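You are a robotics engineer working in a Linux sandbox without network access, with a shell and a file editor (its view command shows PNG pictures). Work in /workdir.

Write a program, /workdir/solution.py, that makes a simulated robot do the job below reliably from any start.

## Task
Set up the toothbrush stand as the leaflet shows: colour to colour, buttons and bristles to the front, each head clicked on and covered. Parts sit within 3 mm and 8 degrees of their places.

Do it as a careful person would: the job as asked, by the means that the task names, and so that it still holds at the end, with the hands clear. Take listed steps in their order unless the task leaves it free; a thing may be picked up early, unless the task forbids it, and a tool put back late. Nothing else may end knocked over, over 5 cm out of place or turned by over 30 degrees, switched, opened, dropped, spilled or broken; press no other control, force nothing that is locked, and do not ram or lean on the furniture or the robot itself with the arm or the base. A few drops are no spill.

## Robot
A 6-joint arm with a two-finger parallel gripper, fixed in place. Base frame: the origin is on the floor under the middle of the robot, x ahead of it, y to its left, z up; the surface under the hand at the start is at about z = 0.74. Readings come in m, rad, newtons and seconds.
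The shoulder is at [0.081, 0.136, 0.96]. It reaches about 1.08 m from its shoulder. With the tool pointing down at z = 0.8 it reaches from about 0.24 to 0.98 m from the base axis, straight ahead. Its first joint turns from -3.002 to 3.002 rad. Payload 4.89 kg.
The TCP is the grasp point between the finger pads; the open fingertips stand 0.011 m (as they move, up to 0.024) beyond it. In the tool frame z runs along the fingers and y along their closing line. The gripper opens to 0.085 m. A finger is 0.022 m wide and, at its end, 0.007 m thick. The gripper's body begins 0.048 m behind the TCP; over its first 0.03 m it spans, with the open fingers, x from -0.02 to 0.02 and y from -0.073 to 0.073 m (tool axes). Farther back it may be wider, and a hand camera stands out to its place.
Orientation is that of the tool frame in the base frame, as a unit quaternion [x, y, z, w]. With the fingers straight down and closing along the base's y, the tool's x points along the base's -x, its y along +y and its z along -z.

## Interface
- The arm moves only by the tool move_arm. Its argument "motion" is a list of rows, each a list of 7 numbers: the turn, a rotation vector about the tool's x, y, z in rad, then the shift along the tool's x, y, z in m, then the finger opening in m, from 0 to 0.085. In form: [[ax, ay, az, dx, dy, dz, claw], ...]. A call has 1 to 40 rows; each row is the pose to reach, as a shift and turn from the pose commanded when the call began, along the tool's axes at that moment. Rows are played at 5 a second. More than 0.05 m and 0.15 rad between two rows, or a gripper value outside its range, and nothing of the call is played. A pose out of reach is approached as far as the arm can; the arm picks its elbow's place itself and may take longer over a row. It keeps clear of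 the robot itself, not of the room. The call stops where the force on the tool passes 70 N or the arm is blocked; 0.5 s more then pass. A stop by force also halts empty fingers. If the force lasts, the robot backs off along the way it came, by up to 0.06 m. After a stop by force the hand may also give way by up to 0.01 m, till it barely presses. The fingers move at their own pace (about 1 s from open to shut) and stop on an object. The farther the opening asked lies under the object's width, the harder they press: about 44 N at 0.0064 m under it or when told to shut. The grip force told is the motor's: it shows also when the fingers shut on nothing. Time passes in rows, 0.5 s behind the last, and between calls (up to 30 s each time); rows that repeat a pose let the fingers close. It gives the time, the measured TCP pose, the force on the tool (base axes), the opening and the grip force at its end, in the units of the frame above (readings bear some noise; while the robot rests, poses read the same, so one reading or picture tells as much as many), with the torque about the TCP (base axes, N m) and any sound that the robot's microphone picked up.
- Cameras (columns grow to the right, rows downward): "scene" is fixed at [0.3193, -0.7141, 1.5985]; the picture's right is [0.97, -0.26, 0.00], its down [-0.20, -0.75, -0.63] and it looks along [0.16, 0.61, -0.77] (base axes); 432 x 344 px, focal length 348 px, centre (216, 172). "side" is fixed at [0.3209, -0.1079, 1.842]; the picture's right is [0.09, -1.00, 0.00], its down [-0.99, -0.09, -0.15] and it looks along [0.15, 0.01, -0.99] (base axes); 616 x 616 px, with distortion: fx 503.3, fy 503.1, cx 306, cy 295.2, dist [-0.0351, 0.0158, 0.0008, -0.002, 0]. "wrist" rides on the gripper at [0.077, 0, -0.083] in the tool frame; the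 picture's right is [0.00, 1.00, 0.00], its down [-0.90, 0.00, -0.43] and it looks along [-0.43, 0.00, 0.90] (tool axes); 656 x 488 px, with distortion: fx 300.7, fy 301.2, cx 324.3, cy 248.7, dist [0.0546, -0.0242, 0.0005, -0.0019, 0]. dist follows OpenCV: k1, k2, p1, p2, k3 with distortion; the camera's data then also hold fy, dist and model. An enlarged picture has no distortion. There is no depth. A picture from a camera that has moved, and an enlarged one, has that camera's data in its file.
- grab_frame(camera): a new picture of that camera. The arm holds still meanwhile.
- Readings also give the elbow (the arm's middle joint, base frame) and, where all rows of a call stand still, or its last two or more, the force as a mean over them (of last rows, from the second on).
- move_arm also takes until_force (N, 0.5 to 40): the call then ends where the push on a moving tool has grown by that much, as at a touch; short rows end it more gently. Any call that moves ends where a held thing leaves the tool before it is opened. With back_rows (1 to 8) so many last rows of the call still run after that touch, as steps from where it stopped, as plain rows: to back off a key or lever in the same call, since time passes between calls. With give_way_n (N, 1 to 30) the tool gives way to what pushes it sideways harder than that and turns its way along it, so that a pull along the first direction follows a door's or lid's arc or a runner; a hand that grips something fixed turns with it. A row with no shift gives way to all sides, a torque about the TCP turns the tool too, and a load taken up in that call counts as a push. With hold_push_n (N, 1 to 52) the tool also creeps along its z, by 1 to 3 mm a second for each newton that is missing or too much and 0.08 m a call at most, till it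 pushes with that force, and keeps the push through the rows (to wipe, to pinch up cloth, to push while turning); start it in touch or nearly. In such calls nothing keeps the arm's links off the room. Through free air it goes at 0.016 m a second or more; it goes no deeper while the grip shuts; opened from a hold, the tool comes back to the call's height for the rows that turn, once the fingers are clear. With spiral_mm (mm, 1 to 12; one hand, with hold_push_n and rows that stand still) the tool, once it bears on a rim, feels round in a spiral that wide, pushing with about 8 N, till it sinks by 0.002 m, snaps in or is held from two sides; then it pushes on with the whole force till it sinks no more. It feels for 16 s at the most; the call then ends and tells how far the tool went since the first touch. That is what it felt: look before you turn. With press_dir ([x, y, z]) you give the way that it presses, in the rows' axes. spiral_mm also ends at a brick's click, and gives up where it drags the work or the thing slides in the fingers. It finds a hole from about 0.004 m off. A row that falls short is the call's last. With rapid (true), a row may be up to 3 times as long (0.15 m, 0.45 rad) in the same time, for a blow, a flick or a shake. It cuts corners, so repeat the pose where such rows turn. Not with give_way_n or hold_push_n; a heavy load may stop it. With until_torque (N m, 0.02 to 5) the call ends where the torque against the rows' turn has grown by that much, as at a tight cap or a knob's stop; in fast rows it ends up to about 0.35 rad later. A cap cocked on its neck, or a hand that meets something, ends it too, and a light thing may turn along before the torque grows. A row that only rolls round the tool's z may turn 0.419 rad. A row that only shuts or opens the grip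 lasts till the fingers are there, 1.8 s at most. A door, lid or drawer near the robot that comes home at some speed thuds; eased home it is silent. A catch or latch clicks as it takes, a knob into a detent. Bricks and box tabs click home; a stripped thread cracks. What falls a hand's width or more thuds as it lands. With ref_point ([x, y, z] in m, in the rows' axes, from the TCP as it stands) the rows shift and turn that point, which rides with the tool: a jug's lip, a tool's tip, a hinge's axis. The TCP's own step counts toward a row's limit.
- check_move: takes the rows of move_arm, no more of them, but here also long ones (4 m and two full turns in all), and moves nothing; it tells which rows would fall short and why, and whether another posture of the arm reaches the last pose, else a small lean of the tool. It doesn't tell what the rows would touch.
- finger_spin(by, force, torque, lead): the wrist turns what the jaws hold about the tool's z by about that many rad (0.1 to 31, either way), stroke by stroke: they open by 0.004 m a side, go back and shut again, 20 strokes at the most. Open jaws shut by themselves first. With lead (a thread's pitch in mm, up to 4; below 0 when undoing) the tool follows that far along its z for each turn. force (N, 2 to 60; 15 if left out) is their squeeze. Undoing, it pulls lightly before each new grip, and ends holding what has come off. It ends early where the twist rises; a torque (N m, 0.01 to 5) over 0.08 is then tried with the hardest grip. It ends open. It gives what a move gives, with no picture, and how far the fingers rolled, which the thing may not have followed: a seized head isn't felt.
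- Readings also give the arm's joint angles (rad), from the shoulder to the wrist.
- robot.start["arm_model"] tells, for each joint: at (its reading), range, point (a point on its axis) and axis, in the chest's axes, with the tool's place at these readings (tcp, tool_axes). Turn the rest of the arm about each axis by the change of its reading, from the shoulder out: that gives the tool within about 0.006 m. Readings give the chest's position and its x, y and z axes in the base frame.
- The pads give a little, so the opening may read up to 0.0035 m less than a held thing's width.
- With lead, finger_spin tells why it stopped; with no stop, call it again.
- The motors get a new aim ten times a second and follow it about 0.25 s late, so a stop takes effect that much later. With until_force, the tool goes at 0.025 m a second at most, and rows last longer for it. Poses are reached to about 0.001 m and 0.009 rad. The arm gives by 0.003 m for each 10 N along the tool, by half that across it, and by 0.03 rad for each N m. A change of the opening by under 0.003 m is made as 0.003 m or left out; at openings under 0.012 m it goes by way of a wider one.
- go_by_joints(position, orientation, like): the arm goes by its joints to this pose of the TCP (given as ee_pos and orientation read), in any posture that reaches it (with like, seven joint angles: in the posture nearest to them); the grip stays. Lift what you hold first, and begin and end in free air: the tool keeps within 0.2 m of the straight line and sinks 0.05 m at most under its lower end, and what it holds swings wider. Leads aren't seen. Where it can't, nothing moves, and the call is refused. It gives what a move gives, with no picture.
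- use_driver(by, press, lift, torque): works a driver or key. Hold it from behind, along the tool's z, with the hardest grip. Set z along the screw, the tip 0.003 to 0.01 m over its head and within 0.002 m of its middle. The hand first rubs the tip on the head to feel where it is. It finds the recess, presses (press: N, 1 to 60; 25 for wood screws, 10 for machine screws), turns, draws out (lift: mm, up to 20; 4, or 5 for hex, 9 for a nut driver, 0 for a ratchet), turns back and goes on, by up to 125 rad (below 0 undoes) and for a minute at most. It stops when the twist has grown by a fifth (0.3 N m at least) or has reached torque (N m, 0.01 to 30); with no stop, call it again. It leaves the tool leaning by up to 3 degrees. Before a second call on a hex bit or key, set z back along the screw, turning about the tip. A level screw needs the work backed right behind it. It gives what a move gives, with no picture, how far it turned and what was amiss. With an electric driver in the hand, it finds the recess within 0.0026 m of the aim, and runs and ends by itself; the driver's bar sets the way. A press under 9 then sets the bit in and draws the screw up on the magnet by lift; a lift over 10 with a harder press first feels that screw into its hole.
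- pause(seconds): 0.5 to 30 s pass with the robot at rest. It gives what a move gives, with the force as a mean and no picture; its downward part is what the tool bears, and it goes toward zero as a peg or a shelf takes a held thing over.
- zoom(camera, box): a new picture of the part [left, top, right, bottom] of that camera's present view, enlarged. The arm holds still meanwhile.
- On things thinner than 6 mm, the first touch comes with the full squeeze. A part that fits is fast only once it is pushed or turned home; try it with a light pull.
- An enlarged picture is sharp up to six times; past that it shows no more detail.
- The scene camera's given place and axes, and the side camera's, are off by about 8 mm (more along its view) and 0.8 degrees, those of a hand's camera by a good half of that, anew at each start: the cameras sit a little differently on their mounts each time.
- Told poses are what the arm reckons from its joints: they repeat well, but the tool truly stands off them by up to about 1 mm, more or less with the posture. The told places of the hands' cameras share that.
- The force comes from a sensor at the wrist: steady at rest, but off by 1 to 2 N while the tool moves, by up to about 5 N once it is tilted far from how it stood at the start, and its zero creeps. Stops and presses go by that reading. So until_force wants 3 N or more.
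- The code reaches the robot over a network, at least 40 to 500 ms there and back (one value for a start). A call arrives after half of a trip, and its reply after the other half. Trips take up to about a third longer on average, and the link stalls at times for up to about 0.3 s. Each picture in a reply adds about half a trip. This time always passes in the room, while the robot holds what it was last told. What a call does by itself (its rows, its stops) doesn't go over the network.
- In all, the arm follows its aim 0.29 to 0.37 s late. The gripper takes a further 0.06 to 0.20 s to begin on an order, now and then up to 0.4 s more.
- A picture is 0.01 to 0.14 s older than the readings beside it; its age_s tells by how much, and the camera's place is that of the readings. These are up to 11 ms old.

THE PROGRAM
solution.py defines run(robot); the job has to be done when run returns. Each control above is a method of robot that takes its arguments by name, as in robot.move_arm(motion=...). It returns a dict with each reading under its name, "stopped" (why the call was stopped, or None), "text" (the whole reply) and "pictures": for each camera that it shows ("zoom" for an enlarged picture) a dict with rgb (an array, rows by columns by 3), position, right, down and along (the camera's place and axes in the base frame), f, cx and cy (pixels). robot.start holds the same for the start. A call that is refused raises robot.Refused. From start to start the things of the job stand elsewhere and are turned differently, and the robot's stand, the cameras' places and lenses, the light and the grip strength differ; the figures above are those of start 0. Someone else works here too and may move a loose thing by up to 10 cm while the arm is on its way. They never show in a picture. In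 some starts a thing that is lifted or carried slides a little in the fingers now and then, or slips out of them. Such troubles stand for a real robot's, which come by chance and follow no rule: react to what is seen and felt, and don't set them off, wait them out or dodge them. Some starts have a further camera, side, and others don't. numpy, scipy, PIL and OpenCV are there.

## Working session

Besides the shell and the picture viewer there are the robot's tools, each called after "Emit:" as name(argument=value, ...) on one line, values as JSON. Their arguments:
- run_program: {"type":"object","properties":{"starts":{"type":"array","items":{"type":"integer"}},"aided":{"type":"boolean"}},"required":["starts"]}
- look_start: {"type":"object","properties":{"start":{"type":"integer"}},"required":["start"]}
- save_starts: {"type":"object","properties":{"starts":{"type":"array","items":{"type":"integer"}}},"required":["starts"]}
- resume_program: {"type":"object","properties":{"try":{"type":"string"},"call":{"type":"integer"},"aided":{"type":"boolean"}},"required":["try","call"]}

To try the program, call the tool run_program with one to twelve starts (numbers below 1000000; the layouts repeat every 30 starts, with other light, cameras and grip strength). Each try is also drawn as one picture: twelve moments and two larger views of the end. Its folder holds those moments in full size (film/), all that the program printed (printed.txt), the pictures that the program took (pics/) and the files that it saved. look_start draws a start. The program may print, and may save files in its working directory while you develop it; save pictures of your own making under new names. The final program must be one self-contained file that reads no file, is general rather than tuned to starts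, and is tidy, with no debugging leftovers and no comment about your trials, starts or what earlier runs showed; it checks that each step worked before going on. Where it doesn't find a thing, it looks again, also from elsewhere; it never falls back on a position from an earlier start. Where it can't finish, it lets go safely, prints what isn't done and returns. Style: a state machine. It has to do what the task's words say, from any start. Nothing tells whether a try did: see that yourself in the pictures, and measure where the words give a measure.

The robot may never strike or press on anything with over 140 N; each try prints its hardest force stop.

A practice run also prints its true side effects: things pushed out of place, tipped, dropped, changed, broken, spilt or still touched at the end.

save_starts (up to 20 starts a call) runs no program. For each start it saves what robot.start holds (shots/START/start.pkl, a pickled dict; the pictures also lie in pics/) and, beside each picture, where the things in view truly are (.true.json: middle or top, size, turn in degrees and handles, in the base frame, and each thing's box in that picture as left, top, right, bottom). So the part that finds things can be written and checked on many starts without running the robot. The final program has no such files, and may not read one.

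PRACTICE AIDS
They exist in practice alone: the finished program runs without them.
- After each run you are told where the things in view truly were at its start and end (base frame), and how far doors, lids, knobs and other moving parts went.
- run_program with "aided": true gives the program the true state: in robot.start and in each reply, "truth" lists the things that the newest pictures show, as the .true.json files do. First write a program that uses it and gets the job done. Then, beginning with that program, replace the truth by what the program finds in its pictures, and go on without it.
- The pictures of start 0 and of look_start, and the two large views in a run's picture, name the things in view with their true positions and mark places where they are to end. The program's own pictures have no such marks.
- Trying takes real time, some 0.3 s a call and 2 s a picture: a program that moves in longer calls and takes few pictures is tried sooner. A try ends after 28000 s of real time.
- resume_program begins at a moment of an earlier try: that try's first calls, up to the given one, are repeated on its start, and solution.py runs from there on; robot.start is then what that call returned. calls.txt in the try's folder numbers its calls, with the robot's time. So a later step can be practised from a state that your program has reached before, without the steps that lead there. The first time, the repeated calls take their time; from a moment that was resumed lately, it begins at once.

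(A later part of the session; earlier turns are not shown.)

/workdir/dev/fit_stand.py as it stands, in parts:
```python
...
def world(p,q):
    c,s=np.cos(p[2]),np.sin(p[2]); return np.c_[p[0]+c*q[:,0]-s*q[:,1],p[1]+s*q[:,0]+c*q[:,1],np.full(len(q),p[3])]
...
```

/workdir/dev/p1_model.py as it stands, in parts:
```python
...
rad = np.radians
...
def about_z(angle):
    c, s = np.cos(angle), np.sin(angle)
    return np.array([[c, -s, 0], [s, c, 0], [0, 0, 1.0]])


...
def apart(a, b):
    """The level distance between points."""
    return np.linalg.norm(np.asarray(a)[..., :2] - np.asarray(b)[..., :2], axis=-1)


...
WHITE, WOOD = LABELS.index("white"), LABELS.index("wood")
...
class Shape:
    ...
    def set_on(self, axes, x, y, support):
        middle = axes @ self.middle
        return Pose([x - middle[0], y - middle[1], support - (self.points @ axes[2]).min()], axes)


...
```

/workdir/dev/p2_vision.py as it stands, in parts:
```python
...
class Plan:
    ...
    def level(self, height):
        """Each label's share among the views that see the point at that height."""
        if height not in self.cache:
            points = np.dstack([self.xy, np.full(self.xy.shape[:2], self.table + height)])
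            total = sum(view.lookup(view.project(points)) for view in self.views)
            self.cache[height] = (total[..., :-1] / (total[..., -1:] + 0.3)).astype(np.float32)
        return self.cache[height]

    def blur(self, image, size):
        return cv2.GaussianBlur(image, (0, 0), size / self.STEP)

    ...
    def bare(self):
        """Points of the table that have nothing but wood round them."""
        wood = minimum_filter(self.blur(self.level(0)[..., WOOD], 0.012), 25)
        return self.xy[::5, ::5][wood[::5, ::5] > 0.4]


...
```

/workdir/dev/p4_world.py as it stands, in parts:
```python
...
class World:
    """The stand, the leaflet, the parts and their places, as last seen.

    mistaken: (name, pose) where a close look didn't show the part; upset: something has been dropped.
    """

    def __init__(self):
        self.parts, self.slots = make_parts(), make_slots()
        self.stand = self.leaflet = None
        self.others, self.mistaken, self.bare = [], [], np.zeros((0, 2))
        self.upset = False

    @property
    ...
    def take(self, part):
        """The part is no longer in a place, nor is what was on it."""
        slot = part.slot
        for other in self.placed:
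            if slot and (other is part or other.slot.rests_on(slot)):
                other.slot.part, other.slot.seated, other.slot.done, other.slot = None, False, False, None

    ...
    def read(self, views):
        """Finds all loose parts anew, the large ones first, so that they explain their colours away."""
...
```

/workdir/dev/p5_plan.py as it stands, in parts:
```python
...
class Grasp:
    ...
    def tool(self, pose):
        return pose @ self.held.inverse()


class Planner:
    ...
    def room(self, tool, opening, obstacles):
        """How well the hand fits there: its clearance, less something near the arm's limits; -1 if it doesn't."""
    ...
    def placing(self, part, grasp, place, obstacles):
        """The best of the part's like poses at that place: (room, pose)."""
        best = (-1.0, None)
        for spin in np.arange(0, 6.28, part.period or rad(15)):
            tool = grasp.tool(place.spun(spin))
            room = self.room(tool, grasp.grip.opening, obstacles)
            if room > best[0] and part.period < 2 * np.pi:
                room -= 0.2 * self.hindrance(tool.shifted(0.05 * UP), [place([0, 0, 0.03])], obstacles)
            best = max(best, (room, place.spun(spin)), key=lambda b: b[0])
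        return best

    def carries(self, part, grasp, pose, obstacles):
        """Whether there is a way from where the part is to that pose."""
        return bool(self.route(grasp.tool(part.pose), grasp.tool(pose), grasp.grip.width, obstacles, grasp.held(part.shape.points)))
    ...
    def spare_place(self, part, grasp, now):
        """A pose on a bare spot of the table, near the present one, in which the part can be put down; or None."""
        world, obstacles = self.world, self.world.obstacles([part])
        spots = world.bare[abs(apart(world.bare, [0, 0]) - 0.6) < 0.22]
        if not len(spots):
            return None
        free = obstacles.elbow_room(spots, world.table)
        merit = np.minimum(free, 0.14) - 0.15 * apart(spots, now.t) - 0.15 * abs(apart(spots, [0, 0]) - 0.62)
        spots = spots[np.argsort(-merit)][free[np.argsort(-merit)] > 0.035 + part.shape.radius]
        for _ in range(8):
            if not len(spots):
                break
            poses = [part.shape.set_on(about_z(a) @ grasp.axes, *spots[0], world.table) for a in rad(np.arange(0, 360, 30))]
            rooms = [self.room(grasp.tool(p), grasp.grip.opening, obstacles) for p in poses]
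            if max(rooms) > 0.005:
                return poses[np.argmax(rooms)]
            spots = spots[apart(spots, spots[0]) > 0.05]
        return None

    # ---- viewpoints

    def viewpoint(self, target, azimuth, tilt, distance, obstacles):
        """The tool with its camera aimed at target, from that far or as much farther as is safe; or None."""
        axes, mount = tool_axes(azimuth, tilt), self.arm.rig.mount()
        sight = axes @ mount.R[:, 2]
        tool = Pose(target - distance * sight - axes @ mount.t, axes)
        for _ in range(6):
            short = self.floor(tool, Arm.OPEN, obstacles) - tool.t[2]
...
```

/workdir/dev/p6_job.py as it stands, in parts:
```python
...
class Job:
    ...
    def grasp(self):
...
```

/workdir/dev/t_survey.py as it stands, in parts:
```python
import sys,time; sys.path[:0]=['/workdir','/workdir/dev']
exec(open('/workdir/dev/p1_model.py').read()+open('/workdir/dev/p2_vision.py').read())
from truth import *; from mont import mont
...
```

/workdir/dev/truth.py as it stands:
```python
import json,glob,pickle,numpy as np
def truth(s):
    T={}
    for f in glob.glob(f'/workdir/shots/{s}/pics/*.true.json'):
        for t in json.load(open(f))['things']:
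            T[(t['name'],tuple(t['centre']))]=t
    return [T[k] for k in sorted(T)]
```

```bash
cd /workdir && cat dev/p6_job.py
```

```text
# ------------------------------------------------------------------ the job

class State(Enum):
    SURVEY = auto()      # look over the table and find everything
    CALIBRATE = auto()   # measure the stand and the camera's mount
    CHOOSE = auto()      # the next place of the leaflet and a part for it
    EXAMINE = auto()     # find how a part rests that may have fallen
    INSPECT = auto()     # find which way the part is turned
    APPROACH = auto()    # go over it and see that all is still where it was
    GRASP = auto()
    SET_DOWN = auto()    # put the part on a free spot of the table
    CARRY = auto()
    AIM = auto()         # measure the part in the fingers and the place under it
    INSERT = auto()
    CLICK = auto()       # push a head home with the fingers that hold it
    RELEASE = auto()
    VERIFY = auto()      # see that the part sits as it should
    PRESS = auto()       # push a head home with the shut fingers
    REVIEW = auto()      # see that all is still in its place
    RECOVER = auto()
    WITHDRAW = auto()
    REPORT = auto()
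    DONE = auto()


# Survey stops: distance and bearing of the TCP, the tool's turn from the bearing and its tilt (degrees).
STOPS = ((.46, -10, 0, 0), (.46, -48, 0, 0), (.70, -42, 0, -5), (.72, -24, 0, -5), (.72, -4, 0, -5), (.70, 20, 0, -5),
         (.46, 32, 0, 0))
FURTHER_STOPS = ((), ((.50, 52, 0, -10), (.38, 12, 0, -18), (.38, -30, 0, -18), (.52, -66, 0, -10), (.62, -14, 0, 0)),
                 ((.66, 22, -80, 0), (.76, -4, -85, 0), (.76, -22, 85, 0), (.66, -50, 80, 0), (.52, -36, 80, 0)))
MOST_TRIES, MOST_TROUBLES, MOST_SURVEYS = 12, 40, 24
AIM_GAP = 0.018
# Where to try next when a part has met the rim of its place: tool x and y.
SEARCH = np.array([(0, 0), (0, 0), (1, 0), (-1, 0), (0, 1), (0, -1), (2, 0), (-2, 0)]) * 0.0007


class Job:
    """The state machine. Each state is the method of its name, which returns the next state.

    stale: the last survey no longer holds; searches: surveys since a place was last filled.
    """

    def __init__(self, robot):
        self.arm, self.world = Arm(robot), World()
        self.planner = Planner(self.arm, self.world)
        self.slot = self.part = self.plan = self.place = self.views = None
        self.holding = self.calibrated = self.stale = False
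        self.surveys = self.searches = self.reviews = self.troubles = self.misses = 0

    def run(self):
        state = State.SURVEY
        while state is not State.DONE:
            dbg('==', state.name, self.slot and self.slot.name, 't', self.arm.reply["clock"])
            try:
                state = getattr(self, state.name.lower())()
            except Exception as trouble:
                print(f"{state.name.lower()}: {trouble}")
                dbg('!! TROUBLE', state.name, trouble if isinstance(trouble, Trouble) else _tb.format_exc())
                self.troubles += 1
                if state is State.WITHDRAW:
                    state = State.REPORT
                else:
                    state = State.RECOVER if self.troubles < MOST_TROUBLES else State.WITHDRAW

    # ---- moving

    @property
    def carried(self):
        """The pose of the part in the fingers."""
        return self.arm.pose @ self.plan.held

    @property
    def load(self):
        return self.plan.held(self.part.shape.points) if self.holding else ()

    @property
    def obstacles(self):
        return self.world.obstacles([self.part] if self.holding else [])

    def travel(self, goal, opening=None):
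        """Over everything to goal. The fingers go to that opening once they are clear."""
        arm = self.arm
        path = self.planner.route(arm.aim, goal, max(arm.asked, opening or 0), self.obstacles, self.load)
        if path is None:
            raise Trouble("there is no clear way")
        if opening is not None and opening > arm.asked and path[0].t[2] > arm.aim.t[2] + 0.002:
            arm.move(path[0])
        arm.asked = arm.asked if opening is None else opening
        arm.move(*path)

    def hover(self, tool, opening=None):
        self.travel(self.planner.above(tool, opening or self.arm.asked, self.obstacles, self.load), opening)

    def clear_of(self, part, tool):
        """The tool, raised till the hand is just over the part."""
        lowest = tool(hand_points(self.arm.asked))[:, 2].min()
        return tool.shifted(max(part.pose(part.shape.points)[:, 2].max() + 0.008 - lowest, 0) * UP)

    def holds(self):
        self.arm.tighten()
        return self.arm.squeeze > 2 and self.arm.opening > 0.4 * self.plan.grip.width

    def let_go(self):
        """Opens the fingers and draws them up off the part."""
        arm, part = self.arm, self.part
        arm.set_opening(max(self.plan.grip.opening, arm.opening + 0.008))
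        self.holding = False
        if arm.squeeze > 5:
            raise Trouble("the fingers don't open")
        arm.rise(self.clear_of(part, arm.aim).t[2] - arm.aim.t[2] + 0.03)

    # ---- looking

    def look_at(self, part, reach):
        """An enlarged view of a standing part, and its fit."""
        corners = part.pose(box(*[(-part.shape.radius - reach, part.shape.radius + reach)] * 2, (0, part.shape.length)))
        view = self.arm.picture(corners, 1.1)
        return view, self.world.locate(part, view, reach)

    def face(self, part, azimuth):
        """Goes to see the part from about that azimuth. Returns whether there is such a viewpoint."""
        tool = self.planner.vantage(part, azimuth)
        if tool is not None:
            self.travel(tool)
        return tool is not None

    def read_front(self, part, view, fit):
        """Takes over the fit, turned as the view shows. Returns whether the turn can be relied on."""
        part.pose = fit.pose
        if part.kind == "tube":
            return True
        yaw, clear = (button_yaw if part.kind == "handle" else tuft_yaw)(part, part.pose, [view], [fit.mask])
        if clear > 0.3:
            part.pose = part.pose.spun(yaw - part.pose.yaw)
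        dbg('   front', np.degrees(wrap(yaw)), clear, faces(part.pose, FRONT, view))
        return clear > 0.3 and faces(part.pose, FRONT, view) > 0.62

    def not_there(self, part):
        self.world.mistaken.append((part.name, part.pose))
        return Trouble(f"the {part.name} isn't where it seemed to be")

    def measure_held(self, points):
        """A view of the part in the fingers and of those points. Returns it, and whether the part could be measured."""
        if not self.holds():
            raise Trouble(f"the {self.part.name} has slipped out")
        view = self.arm.picture(np.vstack([self.carried(self.part.shape.points), points]), 1.15)
        fit = fit_held(self.part, self.carried, self.plan.grip.give, view)
        if fit.good:
            self.plan.held = self.arm.pose.inverse() @ fit.pose
        return view, fit.good

    # ---- states: finding

    def survey(self):
        arm, world = self.arm, self.world
        if self.surveys == MOST_SURVEYS:
            return State.WITHDRAW
        self.views = []
        for distance, bearing, turn, tilt in STOPS + FURTHER_STOPS[self.searches % len(FURTHER_STOPS)]:
            tool = Pose(about_z(rad(bearing)) @ [distance, 0, world.table + 0.34], tool_axes(rad(bearing + turn), rad(tilt)))
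            if self.planner.route(arm.aim, tool, Arm.OPEN, self.obstacles):
                self.travel(tool, Arm.OPEN)
                self.views.append(arm.picture())
        self.surveys, self.searches, self.stale = self.surveys + 1, self.searches + 1, False
        if not self.views:
            raise Trouble("no viewpoint can be reached")
        if world.stand is None:
            arm.rig.white = wood_white_point(self.views)
            for view in self.views:
                view.refresh()
        if not (self.calibrated and world.stand_stays(self.views)):
            stand = find_stand(Plan(self.views, world.table))
            if stand is None and world.stand is None:
                return State.SURVEY
            world.move_stand(stand or world.stand)
            self.calibrated = False
        world.read(self.views)
        return State.CHOOSE if self.calibrated else State.CALIBRATE

    def calibrate(self):
        arm, world, rig = self.arm, self.world, self.arm.rig
        corners = world.stand(box(*zip(-STAND_HALF, STAND_HALF), [STAND_TOP]))
        close, before = [], rig.correction
        for turn, tilt in ((0, 20), (0, -22), (70, 0), (140, -10), (-70, 0), (-140, -10), (-30, 10), (30, -10)):
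            tool = self.planner.viewpoint(corners.mean(0), heading(world.stand.t) + rad(turn), rad(tilt), 0.31, self.obstacles)
            if tool is not None and self.planner.route(arm.aim, tool, Arm.OPEN, self.obstacles):
                self.travel(tool)
                close.append(arm.picture(corners, 1.15))
                if abs(turn) > 60:
                    self.views.append(arm.picture())
        result = calibrate(rig, world.stand, close, [world.stand_mask(view) for view in close])
        dbg('calibrated', len(close), result and (result[0].t, np.degrees(result[0].yaw), result[1]), rig.correction)
        if result is None or result[1] > 0.0005:
            rig.correction = before
            raise Trouble("the stand can't be measured")
        world.move_stand(result[0])
        self.calibrated = True
        white = None if world.placed else white_point(world.stand, close)
        rig.white = rig.white if white is None else white
        for view in self.views:
            view.refresh()
        world.read(self.views)
        return State.CHOOSE

    def choose(self):
        world = self.world
        if self.stale:
            return State.SURVEY
        slot = next((s for s in world.slots if not s.done and s.tries < MOST_TRIES and (not s.base or s.base.done)), None)
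        if slot is None:
            return State.REVIEW
        fitting = [slot.part] if slot.part else [
            p for p in world.known() if p.slot is None and p.kind == slot.kind and p.colour in ("", slot.colour)]
        slot.tries += 1 if fitting else 3
        if not fitting:
            print(f"choose: no part for the {slot.name} is in sight")
            world.upset |= self.searches > 1
            return State.SURVEY
        self.slot, self.part = slot, min(fitting, key=lambda p: apart(p.middle, world.stand.t) + p.fallen + world.mistakes(p, p.pose))
        return State.EXAMINE if self.part.doubtful else State.INSPECT

    def examine(self):
        part, views = self.part, []
        for turn in (0, 90, -90, 180):
            if len(views) < 2 and self.face(part, heading(part.middle) + rad(turn)):
                half = part.shape.length / 2 + 0.02
                views.append(self.arm.picture(part.middle + box((-half, half), (-half, half), [0]), 1.0))
        fit = self.world.examine(part, views) if views else None
        if fit is None or fit.merit < 0.6:
            raise self.not_there(part)
        part.pose, part.doubtful, part.yaw_known = fit.pose, False, False
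        return State.INSPECT

    def inspect(self):
        part = self.part
        if part.fallen or part.yaw_known or not part.period:
            return State.APPROACH
        azimuth = heading(part.pose.t)
        for step in (120, 120, 60, 120, 120, 0):
            if self.face(part, azimuth):
                view, fit = self.look_at(part, 0.008)
                if not fit.good:
                    raise self.not_there(part)
                part.yaw_known = self.read_front(part, view, fit)
                if part.yaw_known:
                    return State.APPROACH
                if part.pose.yaw != fit.pose.yaw:
                    azimuth, step = part.pose.yaw + np.pi / 2, 0
            azimuth += rad(step)
        raise Trouble(f"the front of the {part.name} can't be seen")

    def approach(self):
        world, part = self.world, self.part
        self.plan = not part.fallen and self.planner.grasp(part, self.slot) or self.planner.detour(part)
        if self.plan is None:
            self.slot.tries += 3
            raise Trouble(f"there is no room to take the {part.name}")
        dbg('   plan', self.plan.grip.height, 'aside' * self.plan.aside, 'az', np.degrees(wrap(azimuth_of(self.plan.tool(part.pose)))), 'tilt', 180 - np.degrees(self.plan.tool(part.pose).lean))
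        self.hover(self.plan.tool(part.pose), self.plan.grip.opening)
        gone = world.vanished(self.arm.picture(), part.middle)
        if gone:
            raise Trouble(f"the {gone[0].name} isn't where it seemed to be")
        if not part.fallen:
            _, fit = self.look_at(part, 0.008)
            if not fit.good:
                raise self.not_there(part)
            shift, part.pose = apart(fit.pose.t, part.pose.t), fit.pose
            if part.period and shift > 0.003:
                part.yaw_known = False
                return State.CHOOSE
        return State.GRASP

    # ---- states: moving a part

    def grasp(self):
        arm, part, grip = self.arm, self.part, self.plan.grip
        tool = self.plan.tool(part.pose)
        arm.move(tool.at_height(arm.aim.t[2]), self.clear_of(part, tool), step=0.025)
        if arm.touch(tool, force=5, step=0.005) and arm.pose.t[2] > tool.t[2] + 0.002:
            raise Trouble(f"the fingers met something on the way to the {part.name}")
        arm.set_opening(grip.width - grip.squeeze)
        if not self.holds() or abs(arm.opening - grip.width) > 0.004:
            raise Trouble(f"the fingers didn't shut on the {part.name}")
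        held = arm.pose.inverse() @ part.pose
        self.plan.held = held.shifted([0, -held(grip.height * UP)[1], 0])
        depth = part.slot.depth if part.slot else 0
        self.world.take(part)
        self.holding = True
        arm.rise(0.015 + depth, 0.008)
        return State.SET_DOWN if self.plan.aside else State.CARRY

    def set_down(self):
        arm, world, part, plan = self.arm, self.world, self.part, self.plan
        place = self.planner.spare_place(part, plan, self.carried)
        if place is None:
            print(f"set_down: there is no free spot for the {part.name}")
            return State.WITHDRAW
        spot = place(part.shape.middle)
        world.bare = world.bare[apart(world.bare, spot) > 0.03]
        self.hover(plan.tool(place))
        view, _ = self.measure_held(ring(0, 0.04) + [*spot[:2], world.table])
        if not world.is_bare(view, spot, solids_of(part, self.carried)):
            raise Trouble(f"the spot for the {part.name} isn't free")
        goal = plan.tool(place)
        arm.move(goal.at_height(arm.aim.t[2]), goal.at_height(min(goal.t[2] + 0.035, arm.aim.t[2])), step=0.025)
        if not arm.touch(goal.shifted(-0.012 * UP)):
            raise Trouble(f"the {part.name} finds no ground")
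        part.pose, part.doubtful, part.yaw_known = place, True, False
        self.let_go()
        return State.CHOOSE

    def carry(self):
        _, self.place = self.planner.placing(self.part, self.plan, self.world.place_of(self.slot), self.obstacles)
        if self.place is None:
            raise Trouble(f"there is no room to put the {self.part.name} in")
        self.hover(self.plan.tool(self.place))
        self.misses = 0
        return State.AIM

    def aim(self):
        arm, world, part, slot = self.arm, self.world, self.part, self.slot
        around = ring(slot.depth, 0.06) if slot.base is None else box((-.02, .02), (-.02, .02), (-.07, 0))
        view, seen = self.measure_held(self.place(around))
        if not seen:
            raise Trouble(f"the {part.name} can't be made out in the fingers")
        solids = solids_of(part, self.carried)
        if slot.base is None:
            fit = fit_edges(stand_edges, world.stand, [view], [.002, .002, 0, 0, 0, .003],
                            [world.stand_mask(view, [part], solids)], (.003, .002, .001, .0006), self.place.t)
            dbg('   stand', (fit.pose(slot.offset) - world.stand(slot.offset)) * 1000, np.degrees(fit.pose.yaw - world.stand.yaw), fit.share, fit.count)
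        else:
            fit = world.locate(slot.base.part, view, 0.006, solids)
        if not fit.good:
            raise Trouble(f"the place for the {part.name} isn't where it was")
        self.place = Pose(world.place_of(slot, fit.pose).t, self.place.R)
        ready = self.plan.tool(self.place).shifted((slot.depth + AIM_GAP) * UP)
        if arm.aim.t[2] < ready.t[2] + 0.012:
            if slot.base is None:
                world.move_stand(fit.pose)
            return State.INSERT
        arm.move(ready.at_height(arm.aim.t[2]), ready, step=0.02)
        return State.AIM

    def insert(self):
        arm, slot = self.arm, self.slot
        goal = self.plan.tool(self.place)
        goal = goal.shifted(about_z(azimuth_of(goal))[:, :2] @ SEARCH[self.misses])
        entry = goal.shifted(self.world.stand.R @ FRONT * 0.7 * COVER_BACK * (slot.kind == "cover"))
        way = [entry.at_height(min(entry.t[2] + slot.depth + 0.007, arm.aim.t[2])), entry.shifted(0.7 * slot.depth * UP),
               goal.shifted(0.4 * slot.depth * UP)]
        for force in (4, 9):
            touched = arm.touch(*way, goal.shifted(-0.004 * UP), force=force)
            way, left = [], self.carried.t[2] - self.place.t[2]
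            dbg('   left', left * 1000, touched)
            if left > slot.depth - 0.003:
                break
            if slot.kind == "head":
                return State.CLICK
            if left < 0.0025:
                slot.seated = touched
                return State.RELEASE
        self.misses += 1
        arm.rise(slot.depth + AIM_GAP - left, 0.01)
        if self.misses == len(SEARCH):
            raise Trouble(f"the {self.part.name} doesn't go in")
        return State.AIM

    def click(self):
        clicks = self.arm.clicks
        self.arm.press(50, self.plan.tool(self.place).t[2] - 0.014)
        self.slot.seated = self.arm.clicks > clicks
        return State.RELEASE

    def release(self):
        self.world.put(self.part, self.slot, self.place)
        self.let_go()
        return State.VERIFY

    # ---- states: checking

    def verify(self):
        world, part, slot = self.world, self.part, self.slot
        place, colour = world.place_of(slot), 0.0
        for turn in ([None] if part.kind != "handle" else []) + [0, 60, -60, 180]:
            if turn is not None and not self.face(part, world.stand.yaw + np.pi / 2 + rad(turn)):
                continue
            view, fit = self.look_at(part, 0.004)
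            colour = max(colour, fit.colour)
            if part.kind == "head" and not slot.seated and fit.colour > 0.05:
                height = world.height_over_seat(part, view)
                dbg('   height', height * 1000)
                if 0.002 < height < 0.013:
                    slot.tries += 1
                    return State.PRESS if slot.tries < MOST_TRIES else State.CHOOSE
                if height >= 0.013:
                    part.pose = place.shifted(height * UP)
                    return State.CHOOSE
            if fit.good and (part.kind != "handle" or self.read_front(part, view, fit)):
                part.pose = part.pose if part.kind == "handle" else fit.pose
                return self.judge(place)
        if colour > (0.15 if slot.seated else 0.35):
            part.pose = place
            return self.judge(place)
        world.lose(part)
        raise Trouble(f"the {part.name} isn't in its place")

    def judge(self, place):
        """Leaves the part if it sits well within the limits; those widen to the task's own as tries are used up."""
        part, slot = self.part, self.slot
        off = apart(part.middle, place(part.shape.middle) - self.world.stand.R @ [0, COVER_BACK * (part.kind == "cover"), 0])
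        angle = max(part.pose.lean, abs(wrap(part.pose.yaw - place.yaw, part.period)) if part.period else 0)
        dbg('   VERIFY', slot.name, 'off', off * 1000, 'lean', np.degrees(part.pose.lean), 'angle', np.degrees(angle), 'seated', slot.seated)
        slot.done = off < 0.003 and angle < rad(min(4 + slot.tries, 8)) or part.kind == "head" and slot.seated
        if slot.done:
            self.searches = 0
        else:
            print(f"verify: the {slot.name} is off by {off * 1000:.1f} mm and {np.degrees(angle):.0f} degrees")
            part.pose = upright(*part.middle[:2], part.pose.t[2], part.pose.yaw)
        return State.CHOOSE

    def press(self):
        arm, part = self.arm, self.part
        top = self.world.place_of(self.slot)([0, 0.003, HEAD_TOP + fingertip(0)])
        tools = [Pose(top, tool_axes(a)) for a in rad(np.arange(0, 360, 30))]
        tool = max(tools, key=lambda t: self.planner.room(t, 0.0, self.world.obstacles([part])))
        self.hover(tool, 0.0)
        arm.set_opening(0)
        clicks = arm.clicks
        if not arm.touch(tool.shifted(0.02 * UP), tool.shifted(-0.003 * UP), step=0.004):
            raise Trouble(f"the {part.name} can't be felt")
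        arm.press(62, top[2] - 0.024)
        self.slot.seated = arm.clicks > clicks
        arm.rise(0.05)
        arm.set_opening(0.04)
        return State.VERIFY

    def review(self):
        world = self.world
        self.reviews += 1
        middle = world.stand(0.09 * UP)
        for turn in (90, 150, 30) if self.reviews < 4 else ():
            tool = self.planner.viewpoint(middle, world.stand.yaw + rad(turn), rad(10), 0.3, self.obstacles)
            if tool is not None:
                self.travel(tool, Arm.OPEN)
                gone = world.missing(self.arm.picture(), world.placed)
                if gone:
                    self.part, self.slot = gone[0], gone[0].slot
                    self.slot.seated = False
                    return State.VERIFY
        return State.WITHDRAW

    # ---- states: troubles and the end

    def recover(self):
        arm, world, part = self.arm, self.world, self.part
        self.stale = True
        if not self.holding:
            if self.plan and arm.asked < self.plan.grip.opening:
                arm.set_opening(self.plan.grip.opening)
            return State.SURVEY
        if self.holds():
            return State.SET_DOWN
        place = world.place_of(self.slot)
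        self.holding = False
        arm.set_opening(self.plan.grip.opening)
        if apart(self.carried.t, place.t) < 0.006:
            world.put(part, self.slot, place)
            world.upset = True
            arm.rise(max(self.clear_of(part, arm.aim).t[2] - arm.aim.t[2] + 0.03, 0.002))
            return State.VERIFY
        world.lose(part)
        return State.SURVEY

    def withdraw(self):
        arm, part = self.arm, self.part
        if self.holding:
            back = self.plan.tool(part.pose)
            self.hover(back)
            arm.touch(back.shifted(-0.01 * UP), step=0.005)
            self.let_go()
        self.travel(Pose([0.42, 0, self.world.table + 0.38], tool_axes(0)), Arm.OPEN)
        return State.REPORT

    def report(self):
        left = [s.name for s in self.world.slots if not s.done]
        print("Not done: " + ", ".join(left) if left else "The stand is set up.")
        return State.DONE


def run(robot):
    Job(robot).run()
```

```bash
cd /workdir && python3 - <<'EOF'
import re
p='dev/p5_plan.py'; s=open(p).read()
old=s[s.index("        for _ in range(8):\n            if not len(spots):"):s.index("    # ---- viewpoints")]
new='''        best = (-1.0, None)
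        for _ in range(24):
            if not len(spots) or best[0] > 0.005:
                break
            for turn in rad(np.arange(0, 360, 30)):
                pose = part.shape.set_on(about_z(turn) @ grasp.axes, *spots[0], world.table)
                best = max(best, (self.room(grasp.tool(pose), grasp.grip.opening, obstacles), pose), key=lambda b: b[0])
            spots = spots[apart(spots, spots[0]) > 0.04]
        return best[1]

'''
s=s.replace(old,new)
s=s.replace('''        spots = world.bare[abs(apart(world.bare, [0, 0]) - 0.6) < 0.22]
''','''        spots = world.bare[abs(apart(world.bare, [0, 0]) - 0.6) < 0.22]
        for point in world.rack:
            spots = spots[apart(spots, point) > 0.075]
''')
open(p,'w').write(s)
p='dev/p4_world.py'; s=open(p).read()
s=s.replace('''        self.others, self.mistaken, self.bare = [], [], np.zeros((0, 2))
''','''        self.others, self.mistaken, self.rack, self.bare = [], [], [], np.zeros((0, 2))
''')
s=s.replace('''    mistaken: (name, pose) where a close look didn't show the part; upset: something has been dropped.
''','''    mistaken: (name, pose) where a close look didn't show the part; rack: where heads were taken from;
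    bare: free spots of the table; upset: something has been dropped.
''')
open(p,'w').write(s)
p='dev/p6_job.py'; s=open(p).read()
s=s.replace('''        self.world.take(part)
        self.holding = True
''','''        if part.kind == "head" and not (part.slot or part.fallen):
            self.world.rack.append(part.pose.t)
        self.world.take(part)
        self.holding = True
''')
open(p,'w').write(s)
p='dev/p2_vision.py'; s=open(p).read()
s=s.replace("wood = minimum_filter(self.blur(self.level(0)[..., WOOD], 0.012), 25)","wood = minimum_filter(self.blur(self.level(0)[..., WOOD], 0.012), 31)")
open(p,'w').write(s)
EOF
cat dev/t_bare.py; cat dev/harness.py; cat dev/t2.py; cat dev/x_drop.py; cat dev/build.py
```

```text
from t_read import *
ims=[]
for run in sys.argv[1:]:
    st,L=load(run); rig=Rig(st); Ps,nxt=surveys(L)[0]; rig.correction,rig.white=nxt['corr'].copy(),nxt['white'].copy()
    V=[view(P,rig,False) for P in Ps]; pl=Plan(V,.74); im=np.clip(pl.level(0)@PAL,0,255).astype(np.uint8)[...,::-1].copy()
    for x,y in pl.bare():
        cv2.circle(im,(int((x-.15)/.004),int((y+.85)/.004)),1,(255,255,255) if abs(np.hypot(x,y)-.6)<.22 else (128,128,128),-1)
    ims.append(im)
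mont(ims,'/tmp/m.png',5,1)


# ---- debug harness
import pickle as _pk, time as _time, traceback as _tb
_LOG=[]; _T0=_time.time(); _JOB=[None]
_vinit=View.__init__
def _vi(self,picture,position,opening,rig):
    _vinit(self,picture,position,opening,rig)
    P=dict(picture); P['rgb']=cv2.imencode('.png',P['rgb'])[1]; j=_JOB[0]
    import sys as _s
    f=_s._getframe(2); tag=[]
    while f and len(tag)<3 and f.f_code.co_name not in('run','_run'): tag.append(f.f_code.co_name); f=f.f_back
    ps=lambda p:None if p is None else (p.t.copy(),p.R.copy())
    P.update(ee=list(position),w=opening,tag='<'.join(tag),corr=rig.correction.copy(),white=np.array(rig.white),call=j.arm.robot._n,
      part=j.part and j.world.parts.index(j.part),held=ps(j.plan.held) if j.holding else None,stand=ps(j.world.stand),leaflet=ps(j.world.leaflet),poses=[ps(p.pose) for p in j.world.parts],slots=[p.slot and j.world.slots.index(p.slot) for p in j.world.parts])
    self.index=len(_LOG); _LOG.append(P)
View.__init__=_vi
_jinit=Job.__init__
def _ji(self,robot):
    _JOB[0]=self; _jinit(self,robot)
Job.__init__=_ji
_run=run
def run(robot):
    np.set_printoptions(suppress=True,precision=4,linewidth=200)
    try: _run(robot)
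    except Exception: print(_tb.format_exc()[-700:]); dbg(_tb.format_exc())
    st={k:v for k,v in robot.start.items()}
    _pk.dump((st,_LOG),open('log.pkl','wb'))
    print('pictures',len(_LOG),'real %.0f s'%(_time.time()-_T0))
_DBG=open('dbg.txt','w',buffering=1)
def dbg(*a):
    print('[%d]'%_JOB[0].arm.robot._n,*[('%.4f'%x if isinstance(x,float) else x) for x in a],file=_DBG)
_TRUE={}
def _note(reply):
    T=reply.get('truth') if isinstance(reply,dict) else None
    if not T: return
    _JOB[0]._truth=T
    for t in T:
        if 'centre' not in t: continue
        c=np.array(t['centre']); old=_TRUE.setdefault(t['name'],[])
        if not any(np.linalg.norm(c-o)<0.0025 for o in old):
            if old and _JOB[0].arm.robot._n>36: dbg('   TRUE',t['name'],c,t.get('yaw'),{k:v for k,v in t.items() if k not in('name','centre','yaw','box','size','handles')} or '')
            old.append(c)
_pic=Arm.picture
def _picture(self,*a,**k):
    r=self.robot
    class Spy:
        def __getattr__(s,n):
            f=getattr(r,n)
            if n not in('grab_frame','zoom'): return f
            def g(**kw):
                out=f(**kw); _JOB[0]._truth=None; _note(out); return out
            return g
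    self.robot=Spy()
    try: v=_pic(self,*a,**k)
    finally: self.robot=r
    _LOG[-1]['truth']=getattr(_JOB[0],'_truth',None)
    return v
Arm.picture=_picture
from lib import *
for run in sys.argv[1:]:
    st,L=load(run); P=[P for P in L if P.get('truth')]
    T={}
    for Q in P[-7:]:
        for t in Q['truth']:
            if 'centre' in t and t['centre'][2]>.8: T[t['name'],tuple(np.round(t['centre'],2))]=t
    S=ps(P[-1]['stand']); T=list(T.values()); print(run)
    for t in T:
        if 'cover' in t['name']:
            h=[q for q in T if 'toothbrush h' in q['name'] and apart(q['centre'],t['centre'])<.01]
            print('  cover',(S.inverse()(t['centre'])*1000).round(1),'rel',h and ((np.array(t['centre'])-h[0]['centre'])@S.R*1000).round(1),t.get('tilt'),t.get('foot_top_z'),h and h[0].get('tilt'))
print(t, [q for q in P[-1]['truth'] if 'cover' in q['name']][0])
# practice only: a short job in which each part is let go once, leaning, a little over a free spot
_KEEP=globals().get('_KEEP') or ['left cup','right cup','floss','tube','red handle','red head','cover on the red head']
_MODE=globals().get('_MODE','tip')
_dropped={'left cup'}; _carry=Job.carry; _choose=Job.choose
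def _c(self):
    for s in self.world.slots:
        if s.name not in _KEEP: s.tries=99
    return _choose(self)
Job.choose=_c
def _k(self):
    if self.slot.name in _dropped: return _carry(self)
    _dropped.add(self.slot.name); arm=self.arm
    rng=np.random.default_rng(int(arm.robot.start['pictures']['wrist']['rgb'].sum())+len(_dropped))
    if _MODE=='tip':
        place=self.planner.spare_place(self.part,self.plan,self.carried); tool=self.plan.tool(place)
        for _ in range(40):
            tool=Pose(tool.t,tool_axes(rng.uniform(-3.1,3.1),rad(-55)))
            if arm.links.reaches(tool) and arm.links.ceiling(tool)>1.0: break
        tool=tool.at_height(self.planner.floor(tool,arm.asked,self.obstacles,self.load,0.015,False))
        self.hover(tool); arm.move(tool); arm.set_opening(self.plan.grip.opening+.01); arm.rise(.06)
    else:
        _,place=self.planner.placing(self.part,self.plan,self.world.place_of(self.slot),self.obstacles)
        goal=self.planner.above(self.plan.tool(place),arm.asked,self.obstacles,self.load)
        path=self.planner.route(arm.aim,goal,arm.asked,self.obstacles,self.load)
        k=int(rng.uniform(0.05,0.6)*len(path))+1
        arm.move(*path[:k]); arm.asked=self.plan.grip.opening; arm.move(*path[k:k+3])
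    dbg('!! DROPPED',self.part.name)
    raise Trouble('practice drop')
Job.carry=_k
import sys,glob
s=''.join(open(f).read() for f in sorted(glob.glob('/workdir/dev/p[0-9]_*.py')))
if len(sys.argv)>1:
    s+=open('/workdir/dev/harness.py').read()
    for f in sys.argv[2:]: s+='\n'+open(f).read()
else:
    import re
    s=''.join(l for l in s.splitlines(True) if not l.lstrip().startswith('dbg('))
open('/workdir/solution.py','w').write(s); compile(s,'solution.py','exec')
```

```bash
cd /workdir && cat dev/lib.py dev/t_ex.py; ls runs | tail -20; nproc; df -h /workdir | tail -1
```

```text
import sys,time,glob; sys.path[:0]=['/workdir','/workdir/dev']
exec(compile(''.join(open(f).read() for f in sorted(glob.glob('/workdir/dev/p[0-9]_*.py'))),'all','exec'))
from truth import *; from mont import mont
np.set_printoptions(suppress=True,linewidth=200,precision=3)
def dbg(*a): print(*a)
PAL=np.array([(255,0,0),(255,255,0),(0,200,0),(0,0,255),(0,255,255),(255,0,255),(255,128,0),(255,255,255),(70,50,30)],np.float32)
def show(v): return np.clip(v.layers[...,:9]@PAL,0,255).astype(np.uint8)[...,::-1].copy()
def raw(P): return cv2.imdecode(P['rgb'],1)[...,::-1].copy()
def load(run):
    st,L=pickle.load(open(glob.glob(f'/workdir/runs/{run}*/log.pkl')[0] if '/' not in run else run,'rb')); return st,L
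def view(P,rig,own=True):
    if own: rig.correction=P['corr'].copy(); rig.white=P['white'].copy()
    Q=dict(P); Q['rgb']=cv2.imdecode(P['rgb'],1); v=View(Q,P['ee'],P['w'],rig); v.P=P; return v
def ps(x): return None if x is None else Pose(*x)
def truth_of(p,T):
    key={'handle':p.colour+' toothbrush h','head':p.colour+' brush','cover':'cover'}.get(p.kind,p.kind)
    return np.array([t['centre'][:2]+[t['yaw']] for t in T if key in t['name']]).reshape(-1,3)
def draw(im,v,pts,col=(0,0,255),s=1):
    for u in v.project(pts): cv2.circle(im,tuple(int(x) for x in np.rint((u+.5)*s*16-8)),8,col,-1,cv2.LINE_AA,4)
from t_read import *
from ov import setup
run=sys.argv[1]; st,L=load(run); rig=Rig(st)
for k in map(int,sys.argv[2].split(',')):
    Ps,nxt=surveys(L)[k]; rig.correction,rig.white=nxt['corr'].copy(),nxt['white'].copy()
    V=[view(P,rig,False) for P in Ps]; w=world_at(st,nxt); w.upset=True
    for p,x in zip(w.parts,Ps[0]['poses']):
        if p.slot is None: p.pose=ps(x)
    lib.__dict__['dbg']=lambda *a: print(*a) if a[1] in sys.argv[3].split(',') else None
    t0=time.time(); w.read(V); print('%.0fs'%(time.time()-t0))
    if 'examine' in nxt['tag']:
        i=L.index(nxt) if False else [P['call'] for P in L].index(nxt['call']); p=w.parts[nxt['part']]
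        t0=time.time(); f=w.examine(p,[view(P,rig,False) for P in L[i:i+2]]); print('%.0fs'%(time.time()-t0),f.good)
017_start30
017_start31
017_start32
017_start34
017_start35
017_start36
017_start37
017_start38
018_start14
019_start30
019_start31
019_start35
019_start37
020_start33
020_start39
020_start46
021_start33
021_start40
021_start41
021_start46
2
/dev/vda        252G  4.0G   78G   5% /
```

```bash
cd /workdir && python3 dev/build.py debug
```

```text
(no output)
```

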